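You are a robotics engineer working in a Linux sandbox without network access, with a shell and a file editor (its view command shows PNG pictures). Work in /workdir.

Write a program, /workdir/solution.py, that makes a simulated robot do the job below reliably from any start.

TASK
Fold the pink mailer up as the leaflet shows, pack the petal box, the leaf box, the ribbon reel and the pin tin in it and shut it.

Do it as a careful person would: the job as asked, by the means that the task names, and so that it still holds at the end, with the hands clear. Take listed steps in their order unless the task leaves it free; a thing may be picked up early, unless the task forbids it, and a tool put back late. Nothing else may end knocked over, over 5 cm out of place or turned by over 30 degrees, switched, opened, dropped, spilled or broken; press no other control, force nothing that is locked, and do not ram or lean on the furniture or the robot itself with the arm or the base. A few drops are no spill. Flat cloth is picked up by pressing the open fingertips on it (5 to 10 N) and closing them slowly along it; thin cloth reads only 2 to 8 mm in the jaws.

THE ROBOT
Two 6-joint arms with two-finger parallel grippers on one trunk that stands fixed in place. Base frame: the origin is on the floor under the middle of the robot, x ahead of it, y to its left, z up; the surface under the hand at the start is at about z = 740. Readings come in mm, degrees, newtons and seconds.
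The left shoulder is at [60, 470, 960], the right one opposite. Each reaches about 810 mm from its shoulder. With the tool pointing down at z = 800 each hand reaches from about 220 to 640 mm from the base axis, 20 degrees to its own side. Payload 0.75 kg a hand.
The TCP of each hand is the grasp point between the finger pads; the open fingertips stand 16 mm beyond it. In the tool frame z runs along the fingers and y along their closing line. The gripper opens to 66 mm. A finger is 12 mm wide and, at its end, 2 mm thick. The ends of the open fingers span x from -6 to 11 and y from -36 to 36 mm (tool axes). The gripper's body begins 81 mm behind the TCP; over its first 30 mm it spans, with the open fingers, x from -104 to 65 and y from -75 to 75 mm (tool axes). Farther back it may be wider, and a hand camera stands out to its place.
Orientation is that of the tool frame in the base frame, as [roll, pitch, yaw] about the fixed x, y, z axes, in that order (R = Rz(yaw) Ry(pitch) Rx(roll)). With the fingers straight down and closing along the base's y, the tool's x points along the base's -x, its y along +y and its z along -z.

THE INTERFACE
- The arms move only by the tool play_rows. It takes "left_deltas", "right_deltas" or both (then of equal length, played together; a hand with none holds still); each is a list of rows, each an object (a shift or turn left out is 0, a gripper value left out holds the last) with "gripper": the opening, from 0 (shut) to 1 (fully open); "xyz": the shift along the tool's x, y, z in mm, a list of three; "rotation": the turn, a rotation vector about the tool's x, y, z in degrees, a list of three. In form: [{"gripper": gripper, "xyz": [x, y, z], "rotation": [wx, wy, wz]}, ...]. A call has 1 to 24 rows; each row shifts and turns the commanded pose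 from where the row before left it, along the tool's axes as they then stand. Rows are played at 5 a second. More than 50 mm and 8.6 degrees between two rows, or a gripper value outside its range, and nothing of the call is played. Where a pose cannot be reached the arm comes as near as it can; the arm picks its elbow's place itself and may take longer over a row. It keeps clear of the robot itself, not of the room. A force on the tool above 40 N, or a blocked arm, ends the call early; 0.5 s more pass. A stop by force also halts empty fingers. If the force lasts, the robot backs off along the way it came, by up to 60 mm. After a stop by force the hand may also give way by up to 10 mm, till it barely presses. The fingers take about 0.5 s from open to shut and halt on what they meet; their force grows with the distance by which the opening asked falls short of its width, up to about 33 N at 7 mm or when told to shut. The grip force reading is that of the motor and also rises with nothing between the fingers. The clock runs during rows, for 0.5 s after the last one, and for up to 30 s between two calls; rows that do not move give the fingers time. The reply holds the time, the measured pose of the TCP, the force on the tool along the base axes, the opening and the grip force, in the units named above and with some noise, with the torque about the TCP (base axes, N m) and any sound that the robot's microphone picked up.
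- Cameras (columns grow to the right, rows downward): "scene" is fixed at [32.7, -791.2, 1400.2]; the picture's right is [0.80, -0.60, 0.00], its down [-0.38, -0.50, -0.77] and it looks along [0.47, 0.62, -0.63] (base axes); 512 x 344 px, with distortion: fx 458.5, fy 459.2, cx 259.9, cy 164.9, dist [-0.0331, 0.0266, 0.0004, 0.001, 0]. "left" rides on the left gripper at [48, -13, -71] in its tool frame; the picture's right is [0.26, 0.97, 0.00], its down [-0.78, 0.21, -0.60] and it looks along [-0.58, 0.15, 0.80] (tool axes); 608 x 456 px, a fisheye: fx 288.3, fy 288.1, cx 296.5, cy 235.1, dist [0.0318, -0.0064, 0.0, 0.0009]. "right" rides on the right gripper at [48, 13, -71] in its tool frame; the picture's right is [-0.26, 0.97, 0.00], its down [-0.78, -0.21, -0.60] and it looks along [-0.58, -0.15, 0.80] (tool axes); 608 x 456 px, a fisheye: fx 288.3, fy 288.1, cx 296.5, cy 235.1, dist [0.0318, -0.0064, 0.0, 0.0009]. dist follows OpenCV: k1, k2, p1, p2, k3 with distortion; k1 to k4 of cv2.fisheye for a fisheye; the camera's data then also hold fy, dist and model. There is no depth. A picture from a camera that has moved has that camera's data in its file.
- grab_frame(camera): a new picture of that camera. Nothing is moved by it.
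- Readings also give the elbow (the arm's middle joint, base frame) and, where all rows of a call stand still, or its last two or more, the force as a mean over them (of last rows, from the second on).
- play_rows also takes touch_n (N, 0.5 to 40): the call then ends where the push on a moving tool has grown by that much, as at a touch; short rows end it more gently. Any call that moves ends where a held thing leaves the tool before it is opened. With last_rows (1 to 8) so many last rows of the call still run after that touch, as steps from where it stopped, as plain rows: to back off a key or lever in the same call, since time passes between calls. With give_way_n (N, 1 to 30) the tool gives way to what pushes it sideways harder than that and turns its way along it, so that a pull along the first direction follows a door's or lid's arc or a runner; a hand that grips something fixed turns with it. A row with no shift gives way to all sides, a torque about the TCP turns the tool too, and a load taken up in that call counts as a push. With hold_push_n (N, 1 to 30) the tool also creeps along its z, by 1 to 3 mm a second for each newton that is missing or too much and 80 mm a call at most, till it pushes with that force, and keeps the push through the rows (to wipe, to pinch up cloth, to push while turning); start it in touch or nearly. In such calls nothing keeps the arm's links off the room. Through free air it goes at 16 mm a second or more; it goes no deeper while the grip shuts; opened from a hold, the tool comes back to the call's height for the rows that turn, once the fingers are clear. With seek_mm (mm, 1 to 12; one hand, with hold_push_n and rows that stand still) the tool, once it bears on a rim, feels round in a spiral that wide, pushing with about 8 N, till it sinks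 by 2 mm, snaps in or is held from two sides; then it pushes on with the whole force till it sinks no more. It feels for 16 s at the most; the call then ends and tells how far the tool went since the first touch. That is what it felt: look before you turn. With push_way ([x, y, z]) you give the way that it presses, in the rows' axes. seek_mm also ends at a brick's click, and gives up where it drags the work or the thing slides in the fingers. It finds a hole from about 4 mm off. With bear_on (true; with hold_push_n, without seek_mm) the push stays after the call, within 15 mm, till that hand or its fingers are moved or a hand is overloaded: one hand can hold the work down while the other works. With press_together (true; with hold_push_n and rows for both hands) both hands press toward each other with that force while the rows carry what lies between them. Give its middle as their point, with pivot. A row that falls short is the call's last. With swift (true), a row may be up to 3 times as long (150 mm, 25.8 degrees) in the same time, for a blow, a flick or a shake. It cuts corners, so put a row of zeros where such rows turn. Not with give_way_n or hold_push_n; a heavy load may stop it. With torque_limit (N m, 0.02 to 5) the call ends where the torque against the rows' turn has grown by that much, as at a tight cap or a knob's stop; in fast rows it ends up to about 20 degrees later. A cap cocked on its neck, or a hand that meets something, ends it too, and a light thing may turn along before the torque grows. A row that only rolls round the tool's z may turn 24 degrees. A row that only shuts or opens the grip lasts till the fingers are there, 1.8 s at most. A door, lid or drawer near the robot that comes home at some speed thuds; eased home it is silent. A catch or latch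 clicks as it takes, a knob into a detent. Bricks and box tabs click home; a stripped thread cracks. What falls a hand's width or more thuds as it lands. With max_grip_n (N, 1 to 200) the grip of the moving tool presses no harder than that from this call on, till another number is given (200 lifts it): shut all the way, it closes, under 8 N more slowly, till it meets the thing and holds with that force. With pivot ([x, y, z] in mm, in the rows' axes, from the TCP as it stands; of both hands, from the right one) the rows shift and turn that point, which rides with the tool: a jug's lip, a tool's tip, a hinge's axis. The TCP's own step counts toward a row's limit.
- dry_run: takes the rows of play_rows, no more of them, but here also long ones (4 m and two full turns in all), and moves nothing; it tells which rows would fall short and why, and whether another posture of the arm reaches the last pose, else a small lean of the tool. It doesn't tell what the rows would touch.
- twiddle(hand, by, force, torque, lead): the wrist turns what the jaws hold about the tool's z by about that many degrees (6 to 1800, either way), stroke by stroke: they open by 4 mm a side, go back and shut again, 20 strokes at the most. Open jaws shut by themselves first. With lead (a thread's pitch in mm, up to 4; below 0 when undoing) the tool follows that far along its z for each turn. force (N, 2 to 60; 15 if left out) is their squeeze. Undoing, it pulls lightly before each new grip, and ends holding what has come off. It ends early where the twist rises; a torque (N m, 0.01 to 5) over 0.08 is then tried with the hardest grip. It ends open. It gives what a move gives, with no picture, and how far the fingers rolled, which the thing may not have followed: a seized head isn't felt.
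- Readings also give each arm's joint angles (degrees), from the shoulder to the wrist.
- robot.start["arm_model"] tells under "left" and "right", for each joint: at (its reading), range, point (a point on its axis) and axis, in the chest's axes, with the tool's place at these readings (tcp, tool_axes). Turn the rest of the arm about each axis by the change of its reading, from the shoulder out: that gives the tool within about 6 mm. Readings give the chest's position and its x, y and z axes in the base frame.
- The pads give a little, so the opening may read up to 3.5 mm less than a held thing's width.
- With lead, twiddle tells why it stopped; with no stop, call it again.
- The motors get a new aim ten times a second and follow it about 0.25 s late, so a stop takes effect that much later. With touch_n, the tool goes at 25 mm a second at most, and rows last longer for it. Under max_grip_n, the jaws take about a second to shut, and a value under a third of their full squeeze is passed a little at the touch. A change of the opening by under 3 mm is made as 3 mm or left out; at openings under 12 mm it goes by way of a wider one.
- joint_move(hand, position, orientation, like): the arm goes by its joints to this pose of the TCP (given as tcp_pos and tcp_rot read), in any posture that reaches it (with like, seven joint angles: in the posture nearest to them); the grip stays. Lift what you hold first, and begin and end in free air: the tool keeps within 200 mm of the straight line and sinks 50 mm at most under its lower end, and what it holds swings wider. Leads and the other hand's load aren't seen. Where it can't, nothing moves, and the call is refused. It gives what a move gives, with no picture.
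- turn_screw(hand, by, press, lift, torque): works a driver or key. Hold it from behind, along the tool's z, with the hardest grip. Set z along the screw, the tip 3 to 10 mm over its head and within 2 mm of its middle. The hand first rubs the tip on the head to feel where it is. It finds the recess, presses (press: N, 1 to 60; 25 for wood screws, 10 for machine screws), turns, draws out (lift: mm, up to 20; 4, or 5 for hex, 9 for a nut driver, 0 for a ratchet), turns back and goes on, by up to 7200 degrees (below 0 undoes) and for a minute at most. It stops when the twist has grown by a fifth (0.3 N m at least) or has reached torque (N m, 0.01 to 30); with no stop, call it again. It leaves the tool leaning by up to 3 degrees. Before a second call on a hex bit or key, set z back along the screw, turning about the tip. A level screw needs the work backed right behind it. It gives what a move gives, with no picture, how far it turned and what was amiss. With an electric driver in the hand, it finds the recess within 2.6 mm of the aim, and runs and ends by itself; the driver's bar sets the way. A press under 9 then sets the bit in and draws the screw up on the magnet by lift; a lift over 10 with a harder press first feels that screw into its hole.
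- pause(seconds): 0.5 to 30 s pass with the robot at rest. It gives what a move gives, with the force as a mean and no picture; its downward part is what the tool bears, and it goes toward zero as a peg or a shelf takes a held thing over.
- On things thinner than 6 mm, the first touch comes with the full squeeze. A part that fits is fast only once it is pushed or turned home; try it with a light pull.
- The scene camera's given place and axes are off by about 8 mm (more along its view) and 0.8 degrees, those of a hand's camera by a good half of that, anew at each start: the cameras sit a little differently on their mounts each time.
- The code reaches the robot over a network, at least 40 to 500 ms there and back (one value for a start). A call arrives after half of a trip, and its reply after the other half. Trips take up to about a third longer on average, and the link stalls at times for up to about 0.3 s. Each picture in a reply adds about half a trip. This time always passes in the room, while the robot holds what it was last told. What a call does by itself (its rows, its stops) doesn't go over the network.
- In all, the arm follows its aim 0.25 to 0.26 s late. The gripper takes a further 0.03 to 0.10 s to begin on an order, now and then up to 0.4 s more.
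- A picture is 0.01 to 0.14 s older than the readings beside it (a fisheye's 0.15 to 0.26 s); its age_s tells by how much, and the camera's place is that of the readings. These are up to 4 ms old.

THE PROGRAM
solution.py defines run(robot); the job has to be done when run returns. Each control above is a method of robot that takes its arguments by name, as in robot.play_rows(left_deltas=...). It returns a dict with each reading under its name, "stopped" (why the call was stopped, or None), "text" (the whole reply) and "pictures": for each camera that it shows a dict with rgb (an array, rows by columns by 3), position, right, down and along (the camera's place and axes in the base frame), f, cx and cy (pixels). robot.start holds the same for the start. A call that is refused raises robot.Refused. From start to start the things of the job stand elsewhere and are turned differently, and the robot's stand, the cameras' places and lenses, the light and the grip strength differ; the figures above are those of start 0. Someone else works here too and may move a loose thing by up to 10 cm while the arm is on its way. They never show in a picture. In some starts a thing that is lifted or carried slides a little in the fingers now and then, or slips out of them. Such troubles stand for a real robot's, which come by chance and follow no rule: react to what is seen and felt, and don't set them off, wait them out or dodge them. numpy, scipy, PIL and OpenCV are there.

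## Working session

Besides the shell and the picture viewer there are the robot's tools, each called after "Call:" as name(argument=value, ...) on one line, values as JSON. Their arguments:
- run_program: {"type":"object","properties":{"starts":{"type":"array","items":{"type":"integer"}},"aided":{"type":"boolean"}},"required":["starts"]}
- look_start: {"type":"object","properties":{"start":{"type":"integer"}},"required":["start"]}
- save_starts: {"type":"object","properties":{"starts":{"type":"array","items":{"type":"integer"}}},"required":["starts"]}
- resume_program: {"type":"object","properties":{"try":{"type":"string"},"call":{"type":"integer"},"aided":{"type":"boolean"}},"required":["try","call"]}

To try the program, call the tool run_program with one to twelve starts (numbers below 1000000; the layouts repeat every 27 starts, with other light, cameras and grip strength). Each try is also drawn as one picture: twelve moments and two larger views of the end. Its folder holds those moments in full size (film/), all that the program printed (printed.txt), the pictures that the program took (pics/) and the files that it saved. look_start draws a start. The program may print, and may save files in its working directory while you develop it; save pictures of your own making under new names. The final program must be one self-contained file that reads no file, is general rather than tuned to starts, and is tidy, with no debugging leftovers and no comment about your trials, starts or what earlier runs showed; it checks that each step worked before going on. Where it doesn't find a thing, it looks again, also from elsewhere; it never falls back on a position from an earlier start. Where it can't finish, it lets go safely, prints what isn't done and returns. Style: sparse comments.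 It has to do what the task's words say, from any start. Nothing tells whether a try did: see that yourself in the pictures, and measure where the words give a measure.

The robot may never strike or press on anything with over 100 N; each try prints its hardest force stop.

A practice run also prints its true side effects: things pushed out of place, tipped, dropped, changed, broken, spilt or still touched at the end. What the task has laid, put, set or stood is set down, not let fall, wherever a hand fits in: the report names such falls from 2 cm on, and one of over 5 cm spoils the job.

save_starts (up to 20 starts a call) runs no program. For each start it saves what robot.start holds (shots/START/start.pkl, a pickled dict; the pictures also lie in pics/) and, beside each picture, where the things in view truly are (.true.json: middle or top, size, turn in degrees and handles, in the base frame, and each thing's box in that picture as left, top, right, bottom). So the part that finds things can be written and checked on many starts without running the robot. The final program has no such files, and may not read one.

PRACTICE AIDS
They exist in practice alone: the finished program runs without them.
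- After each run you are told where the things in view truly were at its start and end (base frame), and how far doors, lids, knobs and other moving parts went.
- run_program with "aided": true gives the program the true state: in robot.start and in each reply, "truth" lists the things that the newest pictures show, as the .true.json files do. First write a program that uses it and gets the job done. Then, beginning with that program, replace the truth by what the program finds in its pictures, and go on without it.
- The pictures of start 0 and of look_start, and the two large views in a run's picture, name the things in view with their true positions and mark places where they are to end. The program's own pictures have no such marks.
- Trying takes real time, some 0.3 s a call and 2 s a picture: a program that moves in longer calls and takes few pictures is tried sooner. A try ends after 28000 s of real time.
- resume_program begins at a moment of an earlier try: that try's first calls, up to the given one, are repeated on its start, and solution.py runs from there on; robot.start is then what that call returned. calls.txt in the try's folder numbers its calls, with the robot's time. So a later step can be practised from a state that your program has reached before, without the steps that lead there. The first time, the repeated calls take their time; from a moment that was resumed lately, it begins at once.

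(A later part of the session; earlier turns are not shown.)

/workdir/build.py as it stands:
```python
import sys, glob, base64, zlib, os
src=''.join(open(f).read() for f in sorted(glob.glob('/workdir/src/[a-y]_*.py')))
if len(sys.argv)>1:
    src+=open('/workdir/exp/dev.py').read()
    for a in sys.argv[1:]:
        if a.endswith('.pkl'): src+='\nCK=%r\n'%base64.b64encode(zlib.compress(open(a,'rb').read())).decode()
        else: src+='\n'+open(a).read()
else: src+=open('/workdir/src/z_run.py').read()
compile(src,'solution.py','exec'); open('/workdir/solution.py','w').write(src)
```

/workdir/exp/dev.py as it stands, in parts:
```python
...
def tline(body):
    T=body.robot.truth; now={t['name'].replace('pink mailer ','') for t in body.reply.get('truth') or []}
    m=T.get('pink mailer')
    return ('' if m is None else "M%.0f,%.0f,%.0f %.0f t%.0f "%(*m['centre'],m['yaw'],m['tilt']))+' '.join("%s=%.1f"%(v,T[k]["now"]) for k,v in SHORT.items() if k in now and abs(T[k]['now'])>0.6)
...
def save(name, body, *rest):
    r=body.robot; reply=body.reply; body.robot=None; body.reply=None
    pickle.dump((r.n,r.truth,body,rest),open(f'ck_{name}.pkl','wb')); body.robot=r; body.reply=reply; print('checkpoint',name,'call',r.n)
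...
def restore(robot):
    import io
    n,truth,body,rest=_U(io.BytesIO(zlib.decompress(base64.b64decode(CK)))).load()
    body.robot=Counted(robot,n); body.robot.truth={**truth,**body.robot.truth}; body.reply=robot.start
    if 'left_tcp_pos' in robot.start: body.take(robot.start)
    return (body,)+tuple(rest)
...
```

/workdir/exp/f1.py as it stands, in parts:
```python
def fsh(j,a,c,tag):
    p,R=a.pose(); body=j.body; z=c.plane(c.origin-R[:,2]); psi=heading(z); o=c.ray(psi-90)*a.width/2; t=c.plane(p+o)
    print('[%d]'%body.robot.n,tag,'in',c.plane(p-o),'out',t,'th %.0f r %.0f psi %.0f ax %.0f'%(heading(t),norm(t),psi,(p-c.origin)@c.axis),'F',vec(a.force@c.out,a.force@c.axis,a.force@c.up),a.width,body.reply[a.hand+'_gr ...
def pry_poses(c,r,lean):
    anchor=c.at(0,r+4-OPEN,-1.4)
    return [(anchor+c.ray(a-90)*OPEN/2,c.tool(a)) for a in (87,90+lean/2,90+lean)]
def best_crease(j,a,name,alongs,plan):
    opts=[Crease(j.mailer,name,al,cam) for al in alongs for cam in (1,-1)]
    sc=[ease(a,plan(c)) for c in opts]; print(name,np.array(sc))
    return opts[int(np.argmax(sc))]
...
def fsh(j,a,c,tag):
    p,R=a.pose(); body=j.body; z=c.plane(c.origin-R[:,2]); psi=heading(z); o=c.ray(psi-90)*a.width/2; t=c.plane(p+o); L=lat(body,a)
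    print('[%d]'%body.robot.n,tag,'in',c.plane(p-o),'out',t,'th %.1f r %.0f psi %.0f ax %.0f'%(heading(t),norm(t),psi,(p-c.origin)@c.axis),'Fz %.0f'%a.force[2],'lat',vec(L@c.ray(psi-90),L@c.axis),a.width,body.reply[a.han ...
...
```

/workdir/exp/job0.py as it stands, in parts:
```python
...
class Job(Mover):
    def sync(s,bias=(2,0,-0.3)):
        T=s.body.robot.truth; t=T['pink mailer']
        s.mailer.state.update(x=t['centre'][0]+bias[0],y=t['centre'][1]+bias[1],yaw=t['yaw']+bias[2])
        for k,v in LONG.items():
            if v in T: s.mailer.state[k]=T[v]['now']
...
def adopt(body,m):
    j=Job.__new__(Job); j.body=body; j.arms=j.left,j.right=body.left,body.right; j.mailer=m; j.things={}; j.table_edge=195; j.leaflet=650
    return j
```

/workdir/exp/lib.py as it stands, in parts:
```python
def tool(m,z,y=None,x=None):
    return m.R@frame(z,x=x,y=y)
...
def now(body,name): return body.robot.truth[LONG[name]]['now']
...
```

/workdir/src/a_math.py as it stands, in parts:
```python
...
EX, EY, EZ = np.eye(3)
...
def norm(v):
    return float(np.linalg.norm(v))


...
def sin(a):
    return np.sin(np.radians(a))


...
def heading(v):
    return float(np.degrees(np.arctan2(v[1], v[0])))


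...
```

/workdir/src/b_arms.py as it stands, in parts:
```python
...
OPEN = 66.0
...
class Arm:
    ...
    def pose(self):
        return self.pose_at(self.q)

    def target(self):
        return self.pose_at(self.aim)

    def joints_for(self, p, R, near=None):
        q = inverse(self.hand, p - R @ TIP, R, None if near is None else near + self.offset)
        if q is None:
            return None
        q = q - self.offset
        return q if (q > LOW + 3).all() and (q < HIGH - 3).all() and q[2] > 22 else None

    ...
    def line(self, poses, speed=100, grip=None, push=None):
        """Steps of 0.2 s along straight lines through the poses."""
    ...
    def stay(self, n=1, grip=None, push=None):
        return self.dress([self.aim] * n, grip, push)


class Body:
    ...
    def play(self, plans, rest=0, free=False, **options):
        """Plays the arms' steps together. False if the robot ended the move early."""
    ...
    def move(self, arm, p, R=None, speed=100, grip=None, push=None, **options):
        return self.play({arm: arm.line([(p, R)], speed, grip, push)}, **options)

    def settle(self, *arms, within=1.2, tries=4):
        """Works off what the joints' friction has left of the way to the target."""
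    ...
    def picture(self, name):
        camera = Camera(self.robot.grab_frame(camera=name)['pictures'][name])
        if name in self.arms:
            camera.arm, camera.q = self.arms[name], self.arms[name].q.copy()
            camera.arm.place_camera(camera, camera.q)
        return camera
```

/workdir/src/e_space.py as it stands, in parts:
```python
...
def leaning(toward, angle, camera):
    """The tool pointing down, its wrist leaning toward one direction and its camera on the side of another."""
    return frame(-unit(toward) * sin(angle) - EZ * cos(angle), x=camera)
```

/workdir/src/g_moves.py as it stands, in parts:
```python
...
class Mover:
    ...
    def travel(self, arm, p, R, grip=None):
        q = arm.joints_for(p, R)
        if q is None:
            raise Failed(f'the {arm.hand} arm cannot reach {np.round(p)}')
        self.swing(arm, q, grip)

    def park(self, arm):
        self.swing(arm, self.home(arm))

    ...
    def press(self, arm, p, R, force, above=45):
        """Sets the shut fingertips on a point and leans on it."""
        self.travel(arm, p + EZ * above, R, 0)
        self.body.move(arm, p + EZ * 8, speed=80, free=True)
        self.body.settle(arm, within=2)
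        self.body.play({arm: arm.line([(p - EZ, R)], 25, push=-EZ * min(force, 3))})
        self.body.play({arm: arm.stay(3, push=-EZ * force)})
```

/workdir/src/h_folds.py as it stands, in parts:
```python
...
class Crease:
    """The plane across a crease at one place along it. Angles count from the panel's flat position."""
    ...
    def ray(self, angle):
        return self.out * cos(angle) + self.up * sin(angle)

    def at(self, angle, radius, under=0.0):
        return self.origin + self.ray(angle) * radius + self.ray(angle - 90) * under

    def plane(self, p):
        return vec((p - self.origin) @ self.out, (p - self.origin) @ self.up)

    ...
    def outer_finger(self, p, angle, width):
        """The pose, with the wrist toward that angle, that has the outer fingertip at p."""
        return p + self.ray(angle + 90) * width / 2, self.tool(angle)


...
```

```bash
cd /workdir; cat > exp/e14.py <<'E'
def trial(j,a,name,along,r,G,bias,N=15,top=16):
    body=j.body; c=best_crease(j,a,name,(along,),lambda c:pry_poses(c,r,20)); p,R=pry_poses(c,r,20)[0]
    if norm(a.pose()[0]-p)>60: j.travel(a,p+EZ*45,R,OPEN)
    body.move(a,p+EZ*6,R,free=True); body.settle(a)
    side=np.sign(R[:,1]@c.out); w=r+5.5
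    body.move(a,p-EZ*2,speed=20,push=-3*EZ)
    body.play({a:[s for g in np.linspace(OPEN,w,3)[1:] for s in a.stay(1,grip=g)]},rest=1)
    a.lever=-side*20; body.play({a:a.stay(3,push=-N*EZ-c.out*bias)})
    body.play({a:a.stay(6,grip=w-12)},max_grip_n=G)
    w=a.width; anchor=a.target()[0]-c.ray(-3)*w/2; a.lever=-side*w/2; out=[]; z0=None
    for k in [87]+list(range(93,91+top,2)):
        body.play({a:[(a.joints_for(anchor+c.ray(k-90)*w/2,c.tool(k),a.aim),a.grip,a.push)]},rest=1)
        p,R=a.pose(); psi=heading(c.plane(c.origin-R[:,2])); o=c.ray(psi-90)*a.width/2; t=c.plane(p+o); th=now(body,name)
        if z0 is None: z0=t[1]
        out.append('%.1f:%.1f/%.1f/%.0f/%.1f'%(th,t[1]-z0-r*sin(th),a.width,body.reply[a.hand+'_grasp_force'],(p+o-c.origin)@c.axis))
        if k>90 and th<1.5 or th>17: break
    print('G',G,'b',bias,' '.join(out))
    body.play({a:a.stay(3,grip=OPEN)},max_grip_n=200)
    body.play({a:a.stay(2,push=np.zeros(3))}); a.lever=0
    body.move(a,a.target()[0]+EZ*15); j.sync()
def run(robot):
    body,m=restore(robot); L,R=body.left,body.right; j=adopt(body,m); j.sync()
    for G,b in ((3,0),(5,0),(7,0),(10,0),(14,0),(10,5),(14,5),(20,6)): trial(j,L,'front',-30,53.2,G,b)
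E
sed -i "s/sc=\[ease(a,plan(c)) for c in opts\]; print(name,np.array(sc))/sc=[ease(a,plan(c)) for c in opts]; max(sc)<0 and print(name,np.array(sc))/" exp/f1.py
python3 build.py exp/lib.py exp/job0.py exp/f1.py exp/e14.py runs/025_start17/ck_p2.pkl
```

```text
(no output)
```

Call:
resume_program(try="runs/025_start17", call=113, aided=true)

```text
start 17: the program ran to its end; ended at 419 s after 132 calls; force stops 0; side effects: none; picture: runs/027_start17/film.png
truly, at the start (base frame, mm): pink mailer middle [313.0, 48.0, 741.0], turned -88.0 degrees; petal box middle [377.0, 341.0, 749.0], turned -130.0 degrees; pink mailer inside top [317.0, 48.0, 743.0], turned -88.0 degrees; leaf box middle [284.0, -254.0, 748.0], turned -111.0 degrees; ribbon reel middle [543.0, 245.0, 749.0], turned -92.0 degrees; pin tin middle [466.0, -199.0, 748.0], turned -123.0 degrees; pink mailer left inner wall middle [307.0, 222.0, 741.0], turned to 0.0 degrees (shut 90.0, open 0.0); pink mailer left wall top middle [308.0, 193.0, 741.0], turned to 0.0 degrees (shut 90.0, open 0.0); pink mailer left outer wall middle [309.0, 163.0, 741.0], turned to -0.0 degrees (shut 90.0, open 0.0); pink mailer left back ear middle [389.0, 160.0, 741.0], turned to 0.0 degrees (shut 90.0, open 0.0); pink mailer right wall top middle [318.0, -96.0, 741.0], turned to 0.0 degrees (shut 90.0, open 0.0); pink mailer right inner wall middle [319.0, -126.0, 741.0], turned to 0.0 degrees (shut 90.0, open 0.0); pink mailer right front ear middle [237.0, -63.0, 741.0], turned to -0.0 degrees (shut 90.0, open 0.0); pink mailer right outer wall middle [317.0, -67.0, 741.0], turned to -0.0 degrees (shut 90.0, open 0.0); pink mailer left front ear middle [230.0, 154.0, 741.0], turned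 to -0.0 degrees (shut 90.0, open 0.0); pink mailer left lid wing middle [471.0, 150.0, 741.0], turned to 0.0 degrees (shut 90.0, open 0.0)
truly, at the end (base frame, mm): pink mailer middle [380.0, -8.0, 742.0], turned -161.0 degrees; petal box middle [377.0, 341.0, 749.0], turned -130.0 degrees; pink mailer inside top [381.0, -11.0, 743.0], turned -161.0 degrees; leaf box middle [330.0, -400.0, 748.0], turned -111.0 degrees; ribbon reel middle [543.0, 245.0, 749.0], turned -92.0 degrees; pink mailer front wall middle [353.0, 69.0, 743.0], turned to 3.7 degrees (shut 90.0, open 0.0); pink mailer left front ear middle [456.0, 103.0, 743.0], turned to 0.0 degrees (shut 90.0, open 0.0); pink mailer left outer wall middle [488.0, 30.0, 742.0], turned to 0.1 degrees (shut 90.0, open 0.0); pink mailer right front ear middle [251.0, 32.0, 743.0], turned to 0.1 degrees (shut 90.0, open 0.0); pink mailer left wall top middle [516.0, 40.0, 742.0], turned to 0.1 degrees (shut 90.0, open 0.0); pink mailer right outer wall middle [271.0, -45.0, 742.0], turned to 0.2 degrees (shut 90.0, open 0.0); pink mailer left inner wall middle [544.0, 50.0, 742.0], turned to -0.0 degrees (shut 90.0, open 0.0); pink mailer back wall middle [406.0, -84.0, 742.0], turned to -0.0 degrees (shut 90.0, open 0.0); pink mailer left back ear middle [508.0, -47.0, 742.0], turned to 0.1 degrees (shut 90.0, open 0.0); pink mailer right wall top middle [243.0, -55.0, 742.0], turned to 0.0 degrees (shut 90.0, open 0.0); pink mailer right back ear middle [303.0, -119.0, 742.0], turned to 0.1 degrees (shut 90.0, open 0.0)
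truly, parts that move: pink mailer left inner wall turns from 90 (shut) to 0 (open) degrees: 0 at the start, 0 to 0 on the way, -0 at the end; pink mailer left wall top turns from 90 (shut) to 0 (open) degrees: 0 at the start, 0 to 0.1 on the way, 0.1 at the end; pink mailer left outer wall turns from 90 (shut) to 0 (open) degrees: -0 at the start, -0 to 0.1 on the way, 0.1 at the end; pink mailer left back ear turns from 90 (shut) to 0 (open) degrees: 0 at the start, 0 to 0.1 on the way, 0.1 at the end; pink mailer right wall top turns from 90 (shut) to 0 (open) degrees: 0 at the start, 0 to 0 on the way, 0 at the end; pink mailer right inner wall turns from 90 (shut) to 0 (open) degrees: 0 at the start, 0 to 0 on the way, 0 at the end; pink mailer right front ear turns from 90 (shut) to 0 (open) degrees: -0 at the start, -0 to 0.1 on the way, 0.1 at the end; pink mailer right outer wall turns from 90 (shut) to 0 (open) degrees: -0 at the start, -0 to 0.2 on the way, 0.2 at the end
G 3 b 0 0.0:0.0/56.3/3/1.1 4.9:1.2/56.1/2/1.3 6.9:1.3/55.9/4/1.3 0.3:8.0/47.9/0/1.2
G 5 b 0 0.3:-0.3/57.1/4/-0.5 6.6:-0.1/56.8/4/-0.5 8.3:0.5/56.8/4/-0.5 9.6:0.9/56.7/3/-0.7 12.0:1.2/56.4/7/-0.6 0.1:11.5/47.2/0/-1.0
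G 7 b 0 0.1:-0.1/55.3/9/1.7 6.3:0.1/55.2/8/1.9 8.4:-0.1/55.0/8/1.8 10.3:0.2/54.9/8/2.0 12.0:0.1/54.9/7/2.1 14.3:0.4/54.7/7/2.0 16.2:0.4/54.6/8/2.1 18.2:0.5/54.5/7/2.2
G 10 b 0 2.3:-2.1/55.2/9/-1.7 8.7:-2.2/54.9/8/-1.5 11.0:-2.2/54.7/8/-1.5 13.0:-2.1/54.7/10/-1.4 14.8:-1.9/54.6/9/-1.2 16.5:-1.9/54.5/9/-1.2 18.7:-1.5/54.5/9/-1.4
G 14 b 0 3.5:-3.2/57.3/12/-0.9 10.1:-3.3/56.8/13/-0.9 12.2:-3.3/56.8/13/-0.6 13.8:-3.3/56.7/12/-0.6 16.0:-3.1/56.6/12/-0.5 18.1:-3.0/56.6/11/-0.5
G 10 b 5 4.0:-3.7/58.0/8/0.9 7.0:-2.0/53.5/8/1.1 8.9:-2.0/53.1/10/1.0 10.5:-1.8/52.6/8/1.3 12.0:-1.7/51.9/9/0.7 13.7:-1.4/51.9/8/0.9 15.0:-1.0/51.4/9/0.7 16.5:-0.7/51.1/9/0.4
G 14 b 5 4.0:-3.7/51.0/13/-0.4 8.6:-3.5/50.5/11/-0.0 10.3:-3.6/50.4/12/0.1 12.1:-3.4/50.3/11/-0.4 13.7:-3.4/50.3/10/-0.3 15.7:-3.2/50.3/10/-0.3 17.6:-3.2/50.3/11/-0.1
G 20 b 6 4.2:-3.9/49.6/8/2.2 8.5:-3.9/49.1/6/1.4 10.3:-3.8/49.0/6/1.5 12.0:-3.6/49.0/6/1.6 13.5:-3.7/49.0/7/1.4 14.8:-2.9/48.6/5/0.6 16.3:-2.8/48.6/5/0.6 18.1:-2.6/48.6/5/0.8
```

```bash
cd /workdir; cat >> exp/f1.py <<'E'
def pry(j,a,name,alongs,r,lean,N=15,G=10):
    body=j.body; c=best_crease(j,a,name,alongs,lambda c:pry_poses(c,r,lean)); p,R=pry_poses(c,r,lean)[0]
    j.travel(a,p+EZ*45,R,OPEN); body.move(a,p+EZ*6,free=True); body.settle(a)
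    side=np.sign(R[:,1]@c.out); w=r+6
    body.move(a,p-EZ*2,speed=20,push=-3*EZ)
    body.play({a:[s for g in np.linspace(OPEN,w,3)[1:] for s in a.stay(1,grip=g)]},rest=1)
    a.lever=-side*20; body.play({a:a.stay(3,push=-N*EZ-c.out*1.5)})
    body.play({a:a.stay(6,grip=w-14)},max_grip_n=G); fsh(j,a,c,'squeeze')
    w=a.width; anchor=a.target()[0]-c.ray(-3)*w/2; a.lever=-side*w/2
    body.play({a:[(a.joints_for(anchor+c.ray(k-90)*w/2,c.tool(k),a.aim),a.grip,a.push) for k in np.linspace(87,90+lean,2+int(lean/1.2))[1:]]},rest=10)
    fsh(j,a,c,'lifted'); ok=a.width>w-4.5
    body.play({a:a.stay(3,grip=OPEN)},max_grip_n=200)
    body.play({a:a.stay(2,push=np.zeros(3))}); a.lever=0
    body.move(a,a.target()[0]+c.ray(70)*45); fsh(j,a,c,'up')
    return ok
E
cat > exp/e12.py <<'E'
def run(robot):
    body,m=restore(robot); L,R=body.left,body.right; j=adopt(body,m); j.sync()
    pry(j,R,'flap',(-30,0,30),47.8,27); j.sync(); j.park(R)
    pry(j,L,'front',(-30,),53.2,27); j.sync(); j.park(L); save('p3',body,m)
    j.press(R,m.at(35,40,3),leaning(-EY,40,-EX),12)
    c=best_crease(j,L,'front',(-35,),lambda c:[c.outer_finger(c.at(a,45),b,30) for a,b in ((5,68),(140,92))]); th=m.state['front']; w=30
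    E=lambda t:c.at(t,53.2,1.4); f=c.ray(90-22-5.6)
    j.travel(L,*c.outer_finger(E(th)+c.out*15+EZ*35,68,w),grip=w)
    low=E(th)-f*(c.plane(E(th))[1]-0.5)/f[2]; d=norm(E(th)-low)
    body.move(L,*c.outer_finger(low+c.out*10,68,w),free=True); body.settle(L)
    body.move(L,*c.outer_finger(low,68,w),speed=30,push=-c.out*2); fsh(j,L,c,'in')
    for t in (25,40,55): body.move(L,*c.outer_finger(E(t)-f*d,68,w),speed=40,push=-c.ray(t-50)*3); fsh(j,L,c,t)
    last=55
    for top,wait in ((75,0),(100,0),(100,20),(100,60),(115,0),(130,0),(140,0)):
        psi=lambda t:np.clip(t-25,68,92)
        body.play({L:L.line([c.outer_finger(c.at(t,43,1.4),psi(t),w) for t in np.linspace(last,top,5)[1:]],50,push=c.ray(top+90)*3)},rest=wait+1); fsh(j,L,c,'top %d'%top)
        last=now(body,'front')-45
        body.play({L:L.line([c.outer_finger(c.at(t,43,1.4),psi(t),w) for t in np.linspace(top,last,5)[1:]],50,push=[0,0,0])},rest=1); fsh(j,L,c,'  back')
E
python3 build.py exp/lib.py exp/job0.py exp/f1.py exp/e12.py runs/025_start17/ck_p2.pkl
```

```text
(no output)
```

Call:
resume_program(try="runs/025_start17", call=113, aided=true)

```text
start 17: the program ran to its end; ended at 355 s after 56 calls; force stops 0; side effects: kit box is still touched; kit box front is still touched; picture: runs/028_start17/film.png
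truly, at the start (base frame, mm): pink mailer middle [313.0, 48.0, 741.0], turned -88.0 degrees; petal box middle [377.0, 341.0, 749.0], turned -130.0 degrees; pink mailer inside top [317.0, 48.0, 743.0], turned -88.0 degrees; leaf box middle [284.0, -254.0, 748.0], turned -111.0 degrees; ribbon reel middle [543.0, 245.0, 749.0], turned -92.0 degrees; pin tin middle [466.0, -199.0, 748.0], turned -123.0 degrees; pink mailer left inner wall middle [307.0, 222.0, 741.0], turned to 0.0 degrees (shut 90.0, open 0.0); pink mailer left wall top middle [308.0, 193.0, 741.0], turned to 0.0 degrees (shut 90.0, open 0.0); pink mailer left outer wall middle [309.0, 163.0, 741.0], turned to -0.0 degrees (shut 90.0, open 0.0); pink mailer left back ear middle [389.0, 160.0, 741.0], turned to 0.0 degrees (shut 90.0, open 0.0); pink mailer right wall top middle [318.0, -96.0, 741.0], turned to 0.0 degrees (shut 90.0, open 0.0); pink mailer right inner wall middle [319.0, -126.0, 741.0], turned to 0.0 degrees (shut 90.0, open 0.0); pink mailer right front ear middle [237.0, -63.0, 741.0], turned to -0.0 degrees (shut 90.0, open 0.0); pink mailer right outer wall middle [317.0, -67.0, 741.0], turned to -0.0 degrees (shut 90.0, open 0.0); pink mailer left front ear middle [230.0, 154.0, 741.0], turned to -0.0 degrees (shut 90.0, open 0.0); pink mailer left lid wing middle [471.0, 150.0, 741.0], turned to 0.0 degrees (shut 90.0, open 0.0)
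truly, at the end (base frame, mm): pink mailer middle [378.0, 49.0, 741.0], turned -167.0 degrees; petal box middle [377.0, 341.0, 749.0], turned -130.0 degrees; pink mailer inside top [379.0, 45.0, 743.0], turned -167.0 degrees; leaf box middle [330.0, -400.0, 748.0], turned -111.0 degrees; ribbon reel middle [543.0, 245.0, 749.0], turned -92.0 degrees; pink mailer front wall middle [364.0, 106.0, 767.0], turned to 81.0 degrees (shut 90.0, open 0.0); pink mailer back wall middle [397.0, -30.0, 742.0], turned to 0.0 degrees (shut 90.0, open 0.0); pink mailer right back ear middle [290.0, -53.0, 742.0], turned to 0.1 degrees (shut 90.0, open 0.0); pink mailer left front ear middle [470.0, 132.0, 766.0], turned to -1.4 degrees (shut 90.0, open 0.0); pink mailer right outer wall middle [266.0, 23.0, 742.0], turned to 0.1 degrees (shut 90.0, open 0.0); pink mailer lid middle [415.0, -107.0, 742.0], turned to -0.0 degrees (shut 90.0, open 0.0); pink mailer left outer wall middle [490.0, 76.0, 742.0], turned to 0.2 degrees (shut 90.0, open 0.0); pink mailer right wall top middle [237.0, 16.0, 742.0], turned to -0.0 degrees (shut 90.0, open 0.0); pink mailer right lid wing middle [321.0, -130.0, 742.0], turned to 0.2 degrees (shut 90.0, open 0.0); pink mailer right front ear middle [259.0, 82.0, 766.0], turned to -1.4 degrees (shut 90.0, open 0.0); pink mailer left wall top middle [519.0, 83.0, 742.0], turned to 0.1 degrees (shut 90.0, open 0.0)
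truly, parts that move: pink mailer left inner wall turns from 90 (shut) to 0 (open) degrees: 0 at the start, 0 to 0 on the way, 0 at the end; pink mailer left wall top turns from 90 (shut) to 0 (open) degrees: 0 at the start, 0 to 0.1 on the way, 0.1 at the end; pink mailer left outer wall turns from 90 (shut) to 0 (open) degrees: -0 at the start, -0 to 0.8 on the way, 0.2 at the end; pink mailer left back ear turns from 90 (shut) to 0 (open) degrees: 0 at the start, 0 to 0.1 on the way, 0.1 at the end; pink mailer right wall top turns from 90 (shut) to 0 (open) degrees: 0 at the start, 0 to 0 on the way, -0 at the end; pink mailer right inner wall turns from 90 (shut) to 0 (open) degrees: 0 at the start, 0 to 0 on the way, -0 at the end; pink mailer right front ear turns from 90 (shut) to 0 (open) degrees: -0 at the start, -1.4 to 0.1 on the way, -1.4 at the end; pink mailer right outer wall turns from 90 (shut) to 0 (open) degrees: -0 at the start, -0 to 0.9 on the way, 0.1 at the end
th 0.5 r 53 psi 68 ax -0 Fz 4 lat [ 4.9 -2.5] 30.2 1.4 M373,53,741 -164 t0 F=4.1
[150] 25 in [22.2 25.7] out [50.7 14.3] th 15.8 r 53 psi 68 ax 0 Fz -6 lat [6.1 0.2] 30.7 2.6 M373,52,743 -164 t1 F=15.8 B=1.2
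[151] 40 in [17.7 35.9] out [46.3 24.6] th 28.0 r 52 psi 68 ax 3 Fz -6 lat [8.3 1.5] 30.8 3.3 M375,51,745 -165 t4 F=20.5 B=3.5 Ro=0.7
[152] 55 in [10.9 45.7] out [39.5 34.3] th 41.0 r 52 psi 68 ax 6 Fz -6 lat [8.4 2.6] 30.8 3.7 M376,50,745 -166 t4 F=31.6 B=3.8 Lo=0.8 Ro=0.9
[153] top 75 in [-12.6  51.8] out [15.3 40.4] th 69.2 r 43 psi 68 ax 3 Fz 0 lat [ 7.5 -0.7] 30.2 1.8 M377,49,742 -166 t0 F=65.1 Lo=0.8 Ro=0.9
[154]   back in [15.6 24.8] out [43.3 13.6] th 17.5 r 45 psi 68 ax -1 Fz 2 lat [-1.7 -0.3] 29.8 0.0 M377,49,741 -166 t0 F=31.8 Lo=0.8 Ro=0.9
[155] top 100 in [-35.5  50.8] out [-6.4 42.7] th 98.5 r 43 psi 74 ax -1 Fz 1 lat [ 8.3 -2.5] 30.2 1.9 M377,49,741 -167 t0 F=93.8 Lo=0.7 Ro=0.9
[156]   back in [ 1.9 42.4] out [29.6 31.4] th 46.7 r 43 psi 68 ax -0 Fz -4 lat [-2.3  2.7] 29.8 0.1 M377,49,741 -167 t0 F=47.5 Lo=0.7 Ro=0.9
[158] top 100 in [-36.7  51. ] out [-7.7 42.9] th 100.1 r 44 psi 74 ax 0 Fz 1 lat [ 7.5 -1.4] 30.2 1.9 M378,49,742 -167 t0 F=95.4 Lo=0.7 Ro=0.9
[159]   back in [ 2.6 41.1] out [30.3 30. ] th 44.8 r 43 psi 68 ax 0 Fz -3 lat [-2.7  1.9] 29.8 0.0 M378,49,741 -167 t0 F=54.2 Lo=0.7 Ro=0.9
[162] top 100 in [-37.2  52.3] out [-8.2 44. ] th 100.5 r 45 psi 74 ax 2 Fz 1 lat [ 5.2 -0.1] 30.2 1.4 M378,49,741 -167 t0 F=96.1 Lo=0.7 Ro=0.8
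[163]   back in [ 2.2 41.7] out [29.9 30.6] th 45.7 r 43 psi 68 ax -0 Fz -3 lat [-3.8  2.1] 29.8 0.1 M378,49,741 -167 t0 F=55.1 Lo=0.7 Ro=0.8
[164] top 115 in [-47.3  40.7] out [-17.1  40.3] th 113.0 r 44 psi 89 ax 1 Fz 3 lat [10.4 -2.3] 30.2 2.2 M378,49,741 -167 t0 F=108.7 Lo=0.7 Ro=0.8
[165]   back in [-5.9 46.9] out [21.8 35.8] th 58.7 r 42 psi 68 ax -0 Fz -3 lat [-4.3  3. ] 29.8 0.1 M378,49,741 -167 t0 F=59.6 Lo=0.7 Ro=0.8
[166] top 130 in [-56.4  33.5] out [-26.2  34.3] th 127.4 r 43 psi 91 ax 1 Fz 4 lat [10.1 -2.6] 30.2 1.6 M378,49,741 -167 t0 F=123.9 Lo=0.7 Ro=0.7
[167]   back in [-16.5  50.2] out [11.2 39.2] th 74.0 r 41 psi 68 ax 1 Fz -3 lat [-4.1  3. ] 29.8 0.2 M378,49,741 -167 t0 F=69.9 Lo=0.7 Ro=0.7
[168] top 140 in [-63.2  29.8] out [-33.   30.6] th 137.2 r 45 psi 91 ax 1 Fz 5 lat [10.2 -3.5] 30.2 1.4 M378,49,741 -167 t0 F=135.1 Lfe=-1.4 Rfe=-1.4
[169]   back in [-24.5  51.3] out [ 3.2 40.4] th 85.4 r 40 psi 69 ax 0 Fz -3 lat [-3.7  2.8] 29.8 0.1 M378,49,741 -167 t0 F=81.0 Lfe=-1.4 Rfe=-1.4
```

```bash
cd /workdir; head -12 runs/028_start17/printed.txt | cut -c1-200
```

```text
[119] squeeze in [-6.3  2.4] out [48.8 -0.2] th -0.2 r 49 psi 87 ax 1 Fz 28 lat [4.8 4.4] 55.2 9.2 M361,48,742 -162 t0 
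[121] lifted in [-11.6   3.1] out [37.2 24. ] th 32.8 r 44 psi 113 ax 1 Fz 27 lat [16.8  5.5] 53.1 9.7 M370,55,742 -165 t0 T=30.8
[124] up in [ 0.4 37. ] out [59.1 66.9] th 48.6 r 89 psi 117 ax -1 Fz -4 lat [-5.7 -6.5] 65.9 0.0 M370,57,742 -165 t0 T=11.8
[132] squeeze in [-1.1  2.7] out [52.7 -0.1] th -0.1 r 53 psi 87 ax -1 Fz 24 lat [3.6 0.9] 53.9 9.2 M369,57,742 -165 t0 
[134] lifted in [-3.7  4. ] out [35.4 21.5] th 31.3 r 41 psi 114 ax -1 Fz 21 lat [12.6  0.4] 42.8 0.1 M371,55,742 -164 t0 F=4.3
[137] up in [ 9.  35.2] out [67.6 65.3] th 44.0 r 94 psi 117 ax 1 Fz -4 lat [-9.6  3.8] 65.8 0.0 M372,51,742 -164 t0 F=4.3
checkpoint p3 call 139
[149] in in [24.9 11.8] out [52.8  0.5] th 0.5 r 53 psi 68 ax -0 Fz 4 lat [ 4.9 -2.5] 30.2 1.4 M373,53,741 -164 t0 F=4.1
[150] 25 in [22.2 25.7] out [50.7 14.3] th 15.8 r 53 psi 68 ax 0 Fz -6 lat [6.1 0.2] 30.7 2.6 M373,52,743 -164 t1 F=15.8 B=1.2
[151] 40 in [17.7 35.9] out [46.3 24.6] th 28.0 r 52 psi 68 ax 3 Fz -6 lat [8.3 1.5] 30.8 3.3 M375,51,745 -165 t4 F=20.5 B=3.5 Ro=0.7
[152] 55 in [10.9 45.7] out [39.5 34.3] th 41.0 r 52 psi 68 ax 6 Fz -6 lat [8.4 2.6] 30.8 3.7 M376,50,745 -166 t4 F=31.6 B=3.8 Lo=0.8 Ro=0.9
[153] top 75 in [-12.6  51.8] out [15.3 40.4] th 69.2 r 43 psi 68 ax 3 Fz 0 lat [ 7.5 -0.7] 30.2 1.8 M377,49,742 -166 t0 F=65.1 Lo=0.8 Ro=0.9
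```

```bash
cd /workdir; cat > exp/e15.py <<'E'
def run(robot):
    body,m=restore(robot); L,R=body.left,body.right; j=adopt(body,m); j.sync()
    j.press(L,m.at(0,-5,3),leaning(-m.R[:,1],45,m.R[:,1]),16)
    k=best_crease(j,R,'flap',(0,),lambda c:[c.outer_finger(c.at(a,45),b,30) for a,b in ((5,60),(90,100))]); th=m.state['flap']; w=30
    c=Crease(m,'back',0); c.camera=k.camera
    E=k.at(th,47.8,1.4); f=k.ray(60-5.6)
    j.travel(R,*k.outer_finger(E+c.out*15+EZ*35,60,w),grip=w)
    low=E-f*(k.plane(E)[1]-0.5)/f[2]
    body.move(R,*k.outer_finger(low+c.out*10,60,w),free=True); body.settle(R)
    body.move(R,*k.outer_finger(low-c.out*2,60,w),speed=30); fsh(j,R,c,'in')
    for t,r,psi in ((6,196,52),(12,190,42),(18,175,36),(21,150,33),(22,122,32)):
        body.move(R,*c.outer_finger(c.at(t,r,1.4),psi,w),speed=50); fsh(j,R,c,t)
    body.play({R:R.line([(c.at(24,122),c.tool(30))],30,grip=0)},rest=3); fsh(j,R,c,'pinch')
    for t in (45,65,85,105):
        body.play({R:R.line([(c.at(a,122),c.tool(a-6)) for a in (t-10,t)],50,push=c.ray(t)*3+c.ray(t+90)*t*0.025)},rest=2); fsh(j,R,c,t)
    for psi in (85,70):
        body.play({R:R.line([(c.at(105,122),c.tool(psi))],50)},rest=6); fsh(j,R,c,'psi')
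    body.play({R:R.line([(c.at(a,122),c.tool(min(a,70))) for a in (85,70,60)],50,push=[0,0,0])},rest=2); fsh(j,R,c,'back')
    body.play({R:R.stay(3,grip=60)}); body.move(R,c.at(60,230)); fsh(j,R,c,'out')
    body.picture('scene'); body.play({R:R.stay(1)}); j.sync(); print(tline(body)); save('p4',body,m)
E
python3 build.py exp/lib.py exp/job0.py exp/f1.py exp/e15.py runs/028_start17/ck_p3.pkl
```

```text
(no output)
```

Call:
resume_program(try="runs/028_start17", call=139, aided=true)

```text
start 17: the program crashed; ended at 310 s after 16 calls; force stops 0; side effects: kit box is still touched; kit box lid is still touched; kit box flap is still touched; picture: runs/029_start17/film.png
truly, at the start (base frame, mm): pink mailer middle [313.0, 48.0, 741.0], turned -88.0 degrees; petal box middle [377.0, 341.0, 749.0], turned -130.0 degrees; pink mailer inside top [317.0, 48.0, 743.0], turned -88.0 degrees; leaf box middle [284.0, -254.0, 748.0], turned -111.0 degrees; ribbon reel middle [543.0, 245.0, 749.0], turned -92.0 degrees; pin tin middle [466.0, -199.0, 748.0], turned -123.0 degrees; pink mailer left inner wall middle [307.0, 222.0, 741.0], turned to 0.0 degrees (shut 90.0, open 0.0); pink mailer left wall top middle [308.0, 193.0, 741.0], turned to 0.0 degrees (shut 90.0, open 0.0); pink mailer left outer wall middle [309.0, 163.0, 741.0], turned to -0.0 degrees (shut 90.0, open 0.0); pink mailer left back ear middle [389.0, 160.0, 741.0], turned to 0.0 degrees (shut 90.0, open 0.0); pink mailer right wall top middle [318.0, -96.0, 741.0], turned to 0.0 degrees (shut 90.0, open 0.0); pink mailer right inner wall middle [319.0, -126.0, 741.0], turned to 0.0 degrees (shut 90.0, open 0.0); pink mailer right front ear middle [237.0, -63.0,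 741.0], turned to -0.0 degrees (shut 90.0, open 0.0); pink mailer right outer wall middle [317.0, -67.0, 741.0], turned to -0.0 degrees (shut 90.0, open 0.0); pink mailer left front ear middle [230.0, 154.0, 741.0], turned to -0.0 degrees (shut 90.0, open 0.0); pink mailer left lid wing middle [471.0, 150.0, 741.0], turned to 0.0 degrees (shut 90.0, open 0.0)
truly, at the end (base frame, mm): pink mailer middle [373.0, 49.0, 741.0], turned -164.0 degrees; petal box middle [377.0, 341.0, 749.0], turned -130.0 degrees; pink mailer inside top [374.0, 45.0, 743.0], turned -164.0 degrees; leaf box middle [330.0, -400.0, 748.0], turned -111.0 degrees; ribbon reel middle [543.0, 245.0, 749.0], turned -92.0 degrees; pink mailer lid middle [391.0, -13.0, 847.0], turned to -5.3 degrees (shut 90.0, open 0.0); pink mailer tuck flap middle [394.0, -23.0, 922.0], turned to 2.4 degrees (shut 90.0, open 0.0); pink mailer front wall middle [351.0, 126.0, 743.0], turned to 4.3 degrees (shut 90.0, open 0.0); pink mailer back wall middle [389.0, -5.0, 768.0], turned to 87.2 degrees (shut 90.0, open 0.0); pink mailer left lid wing middle [484.0, 14.0, 848.0], turned to 0.1 degrees (shut 90.0, open 0.0); pink mailer right lid wing middle [299.0, -40.0, 848.0], turned to 0.2 degrees (shut 90.0, open 0.0); pink mailer left outer wall middle [484.0, 81.0, 742.0], turned to 0.0 degrees (shut 90.0, open 0.0); pink mailer right outer wall middle [263.0, 16.0, 742.0], turned to 0.2 degrees (shut 90.0, open 0.0); pink mailer left front ear middle [455.0, 156.0, 743.0], turned to 0.0 degrees (shut 90.0, open 0.0); pink mailer right front ear middle [247.0, 95.0, 743.0], turned to 0.1 degrees (shut 90.0, open 0.0); pink mailer left back ear middle [493.0, 26.0, 767.0], turned to 0.1 degrees (shut 90.0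, open 0.0)
truly, parts that move: pink mailer left inner wall turns from 90 (shut) to 0 (open) degrees: 0 at the start, 0 to 0 on the way, 0 at the end; pink mailer left wall top turns from 90 (shut) to 0 (open) degrees: 0 at the start, 0 to 0.1 on the way, 0.1 at the end; pink mailer left outer wall turns from 90 (shut) to 0 (open) degrees: -0 at the start, -0 to 0.1 on the way, 0 at the end; pink mailer left back ear turns from 90 (shut) to 0 (open) degrees: 0 at the start, 0 to 0.1 on the way, 0.1 at the end; pink mailer right wall top turns from 90 (shut) to 0 (open) degrees: 0 at the start, 0 to 0 on the way, -0 at the end; pink mailer right inner wall turns from 90 (shut) to 0 (open) degrees: 0 at the start, 0 to 0 on the way, -0 at the end; pink mailer right front ear turns from 90 (shut) to 0 (open) degrees: -0 at the start, -0 to 0.1 on the way, 0.1 at the end; pink mailer right outer wall turns from 90 (shut) to 0 (open) degrees: -0 at the start, -0 to 0.2 on the way, 0.2 at the end
[146] in in [179.2  16. ] out [205.3   1. ] th 0.3 r 205 psi 60 ax -4 Fz 8 lat [2.  7.9] 30.1 0.7 M373,49,741 -164 t0 F=4.3 T=11.8
[147] 6 in [173.   35.5] out [196.8  17. ] th 4.9 r 198 psi 52 ax -1 Fz -3 lat [ 0.7 -6.1] 30.1 0.0 M373,49,741 -164 t0 F=4.3 B=2.9 L=2.5 T=12.7
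[148] 12 in [168.8  57. ] out [189.1  34.8] th 10.4 r 192 psi 42 ax -1 Fz 2 lat [-0.3  0.3] 30.1 0.1 M373,49,741 -164 t0 F=4.3 B=5.8 L=5.1 T=13.9
[149] 18 in [152.9  73.3] out [170.9  49. ] th 16.0 r 178 psi 37 ax -0 Fz 2 lat [-0.  2.] 30.2 0.8 M373,49,741 -164 t0 F=4.3 B=9.6 L=7.9 T=14.9
[150] 21 in [129.7  74.5] out [146.4  49.3] th 18.6 r 155 psi 34 ax -2 Fz 2 lat [0.5 4. ] 30.2 0.7 M373,49,741 -164 t0 F=4.3 B=13.1 L=10.0 T=14.0
[151] 22 in [102.9  65.5] out [119.2  40.1] th 18.6 r 126 psi 33 ax -1 Fz 2 lat [0.8 6.3] 30.2 1.2 M373,49,741 -164 t0 F=4.3 B=14.0 L=10.6 T=13.9
[152] pinch in [111.3  49.6] out [112.3  47.9] th 23.1 r 122 psi 30 ax -1 Fz 3 lat [-2.1  2. ] 2.0 32.3 M373,49,741 -164 t0 F=4.3 B=17.4 L=11.3 T=11.2
[153] 45 in [92.3 79.8] out [93.6 78.3] th 39.9 r 122 psi 39 ax -2 Fz -9 lat [9.4 1.2] 2.0 32.5 M373,49,741 -164 t0 F=4.3 B=40.8 T=5.1
[154] 65 in [ 55.4 107.8] out [ 57.2 106.8] th 61.8 r 121 psi 59 ax -1 Fz -4 lat [8.7 5.2] 2.1 32.7 M373,49,741 -164 t0 F=4.3 B=65.3 L=-3.9 T=3.8
[155] 85 in [ 13.1 119.4] out [ 15.2 118.9] th 82.7 r 120 psi 78 ax -1 Fz -5 lat [12.4  7.7] 2.2 32.6 M373,49,741 -164 t0 F=4.3 B=87.2 L=-5.3 T=2.4
Traceback (most recent call last):
  File "solution.py", line 1123, in run
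    body.play({R:R.line([(c.at(a,122),c.tool(a-6)) for a in (t-10,t)],50,push=c.ray(t)*3+c.ray(t+90)*t*0.025)},rest=2); fsh(j,R,c,t)
                 ~~~~~~^^^^^^^^^^^^^^^^^^^^^^^^^^^^^^^^^^^^^^^^^^^^^^^^^^^^^^^^^^^^^^^^^^^^^^^^^^^^^^^^^^^^^^
  File "solution.py", line 306, in line
    raise Failed(f'the {self.hand} arm cannot reach {np.round(b[0])}')
<run_path>.Failed: the right arm cannot reach [380.  29. 859.]
```

```bash
cd /workdir; head -6 runs/029_start17/printed.txt | cut -c1-200
```

```text
[146] in in [179.2  16. ] out [205.3   1. ] th 0.3 r 205 psi 60 ax -4 Fz 8 lat [2.  7.9] 30.1 0.7 M373,49,741 -164 t0 F=4.3 T=11.8
[147] 6 in [173.   35.5] out [196.8  17. ] th 4.9 r 198 psi 52 ax -1 Fz -3 lat [ 0.7 -6.1] 30.1 0.0 M373,49,741 -164 t0 F=4.3 B=2.9 L=2.5 T=12.7
[148] 12 in [168.8  57. ] out [189.1  34.8] th 10.4 r 192 psi 42 ax -1 Fz 2 lat [-0.3  0.3] 30.1 0.1 M373,49,741 -164 t0 F=4.3 B=5.8 L=5.1 T=13.9
[149] 18 in [152.9  73.3] out [170.9  49. ] th 16.0 r 178 psi 37 ax -0 Fz 2 lat [-0.  2.] 30.2 0.8 M373,49,741 -164 t0 F=4.3 B=9.6 L=7.9 T=14.9
[150] 21 in [129.7  74.5] out [146.4  49.3] th 18.6 r 155 psi 34 ax -2 Fz 2 lat [0.5 4. ] 30.2 0.7 M373,49,741 -164 t0 F=4.3 B=13.1 L=10.0 T=14.0
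[151] 22 in [102.9  65.5] out [119.2  40.1] th 18.6 r 126 psi 33 ax -1 Fz 2 lat [0.8 6.3] 30.2 1.2 M373,49,741 -164 t0 F=4.3 B=14.0 L=10.6 T=13.9
```

```bash
cd /workdir; ls; ls src exp; wc -l src/*.py exp/*.py; cat build.py
```

```text
an1.py
an2.py
avg.npy
build.py
camfits.pkl
exp
fgroups.pkl
fit0.py
fit1.py
fit2.py
fit3.py
fit4.py
mont.py
pics
runs
shots
solution.py
src
start0
t1.py
util.py
v
exp:
base.py
cal.py
cam.py
dev.py
e1.py
e10.py
e11.py
e12.py
e13.py
e14.py
e15.py
e2.py
e3.py
e4.py
e5.py
e6.py
e7.py
e8.py
e9.py
f1.py
job0.py
kin.py
lib.py

src:
a_math.py
b_arms.py
c_model.py
d_calib.py
e_space.py
g_moves.py
h_folds.py
  173 src/a_math.py
  227 src/b_arms.py
  144 src/c_model.py
  126 src/d_calib.py
   73 src/e_space.py
   85 src/g_moves.py
   41 src/h_folds.py
   41 exp/base.py
   23 exp/cal.py
   21 exp/cam.py
   45 exp/dev.py
   24 exp/e1.py
   20 exp/e10.py
    5 exp/e11.py
   18 exp/e12.py
    6 exp/e13.py
   23 exp/e14.py
   20 exp/e15.py
   27 exp/e2.py
   24 exp/e3.py
   10 exp/e4.py
   19 exp/e5.py
   12 exp/e6.py
   23 exp/e7.py
    6 exp/e8.py
   16 exp/e9.py
   89 exp/f1.py
   30 exp/job0.py
   31 exp/kin.py
   71 exp/lib.py
 1473 total
import sys, glob, base64, zlib, os
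src=''.join(open(f).read() for f in sorted(glob.glob('/workdir/src/[a-y]_*.py')))
if len(sys.argv)>1:
    src+=open('/workdir/exp/dev.py').read()
    for a in sys.argv[1:]:
        if a.endswith('.pkl'): src+='\nCK=%r\n'%base64.b64encode(zlib.compress(open(a,'rb').read())).decode()
        else: src+='\n'+open(a).read()
else: src+=open('/workdir/src/z_run.py').read()
compile(src,'solution.py','exec'); open('/workdir/solution.py','w').write(src)
```

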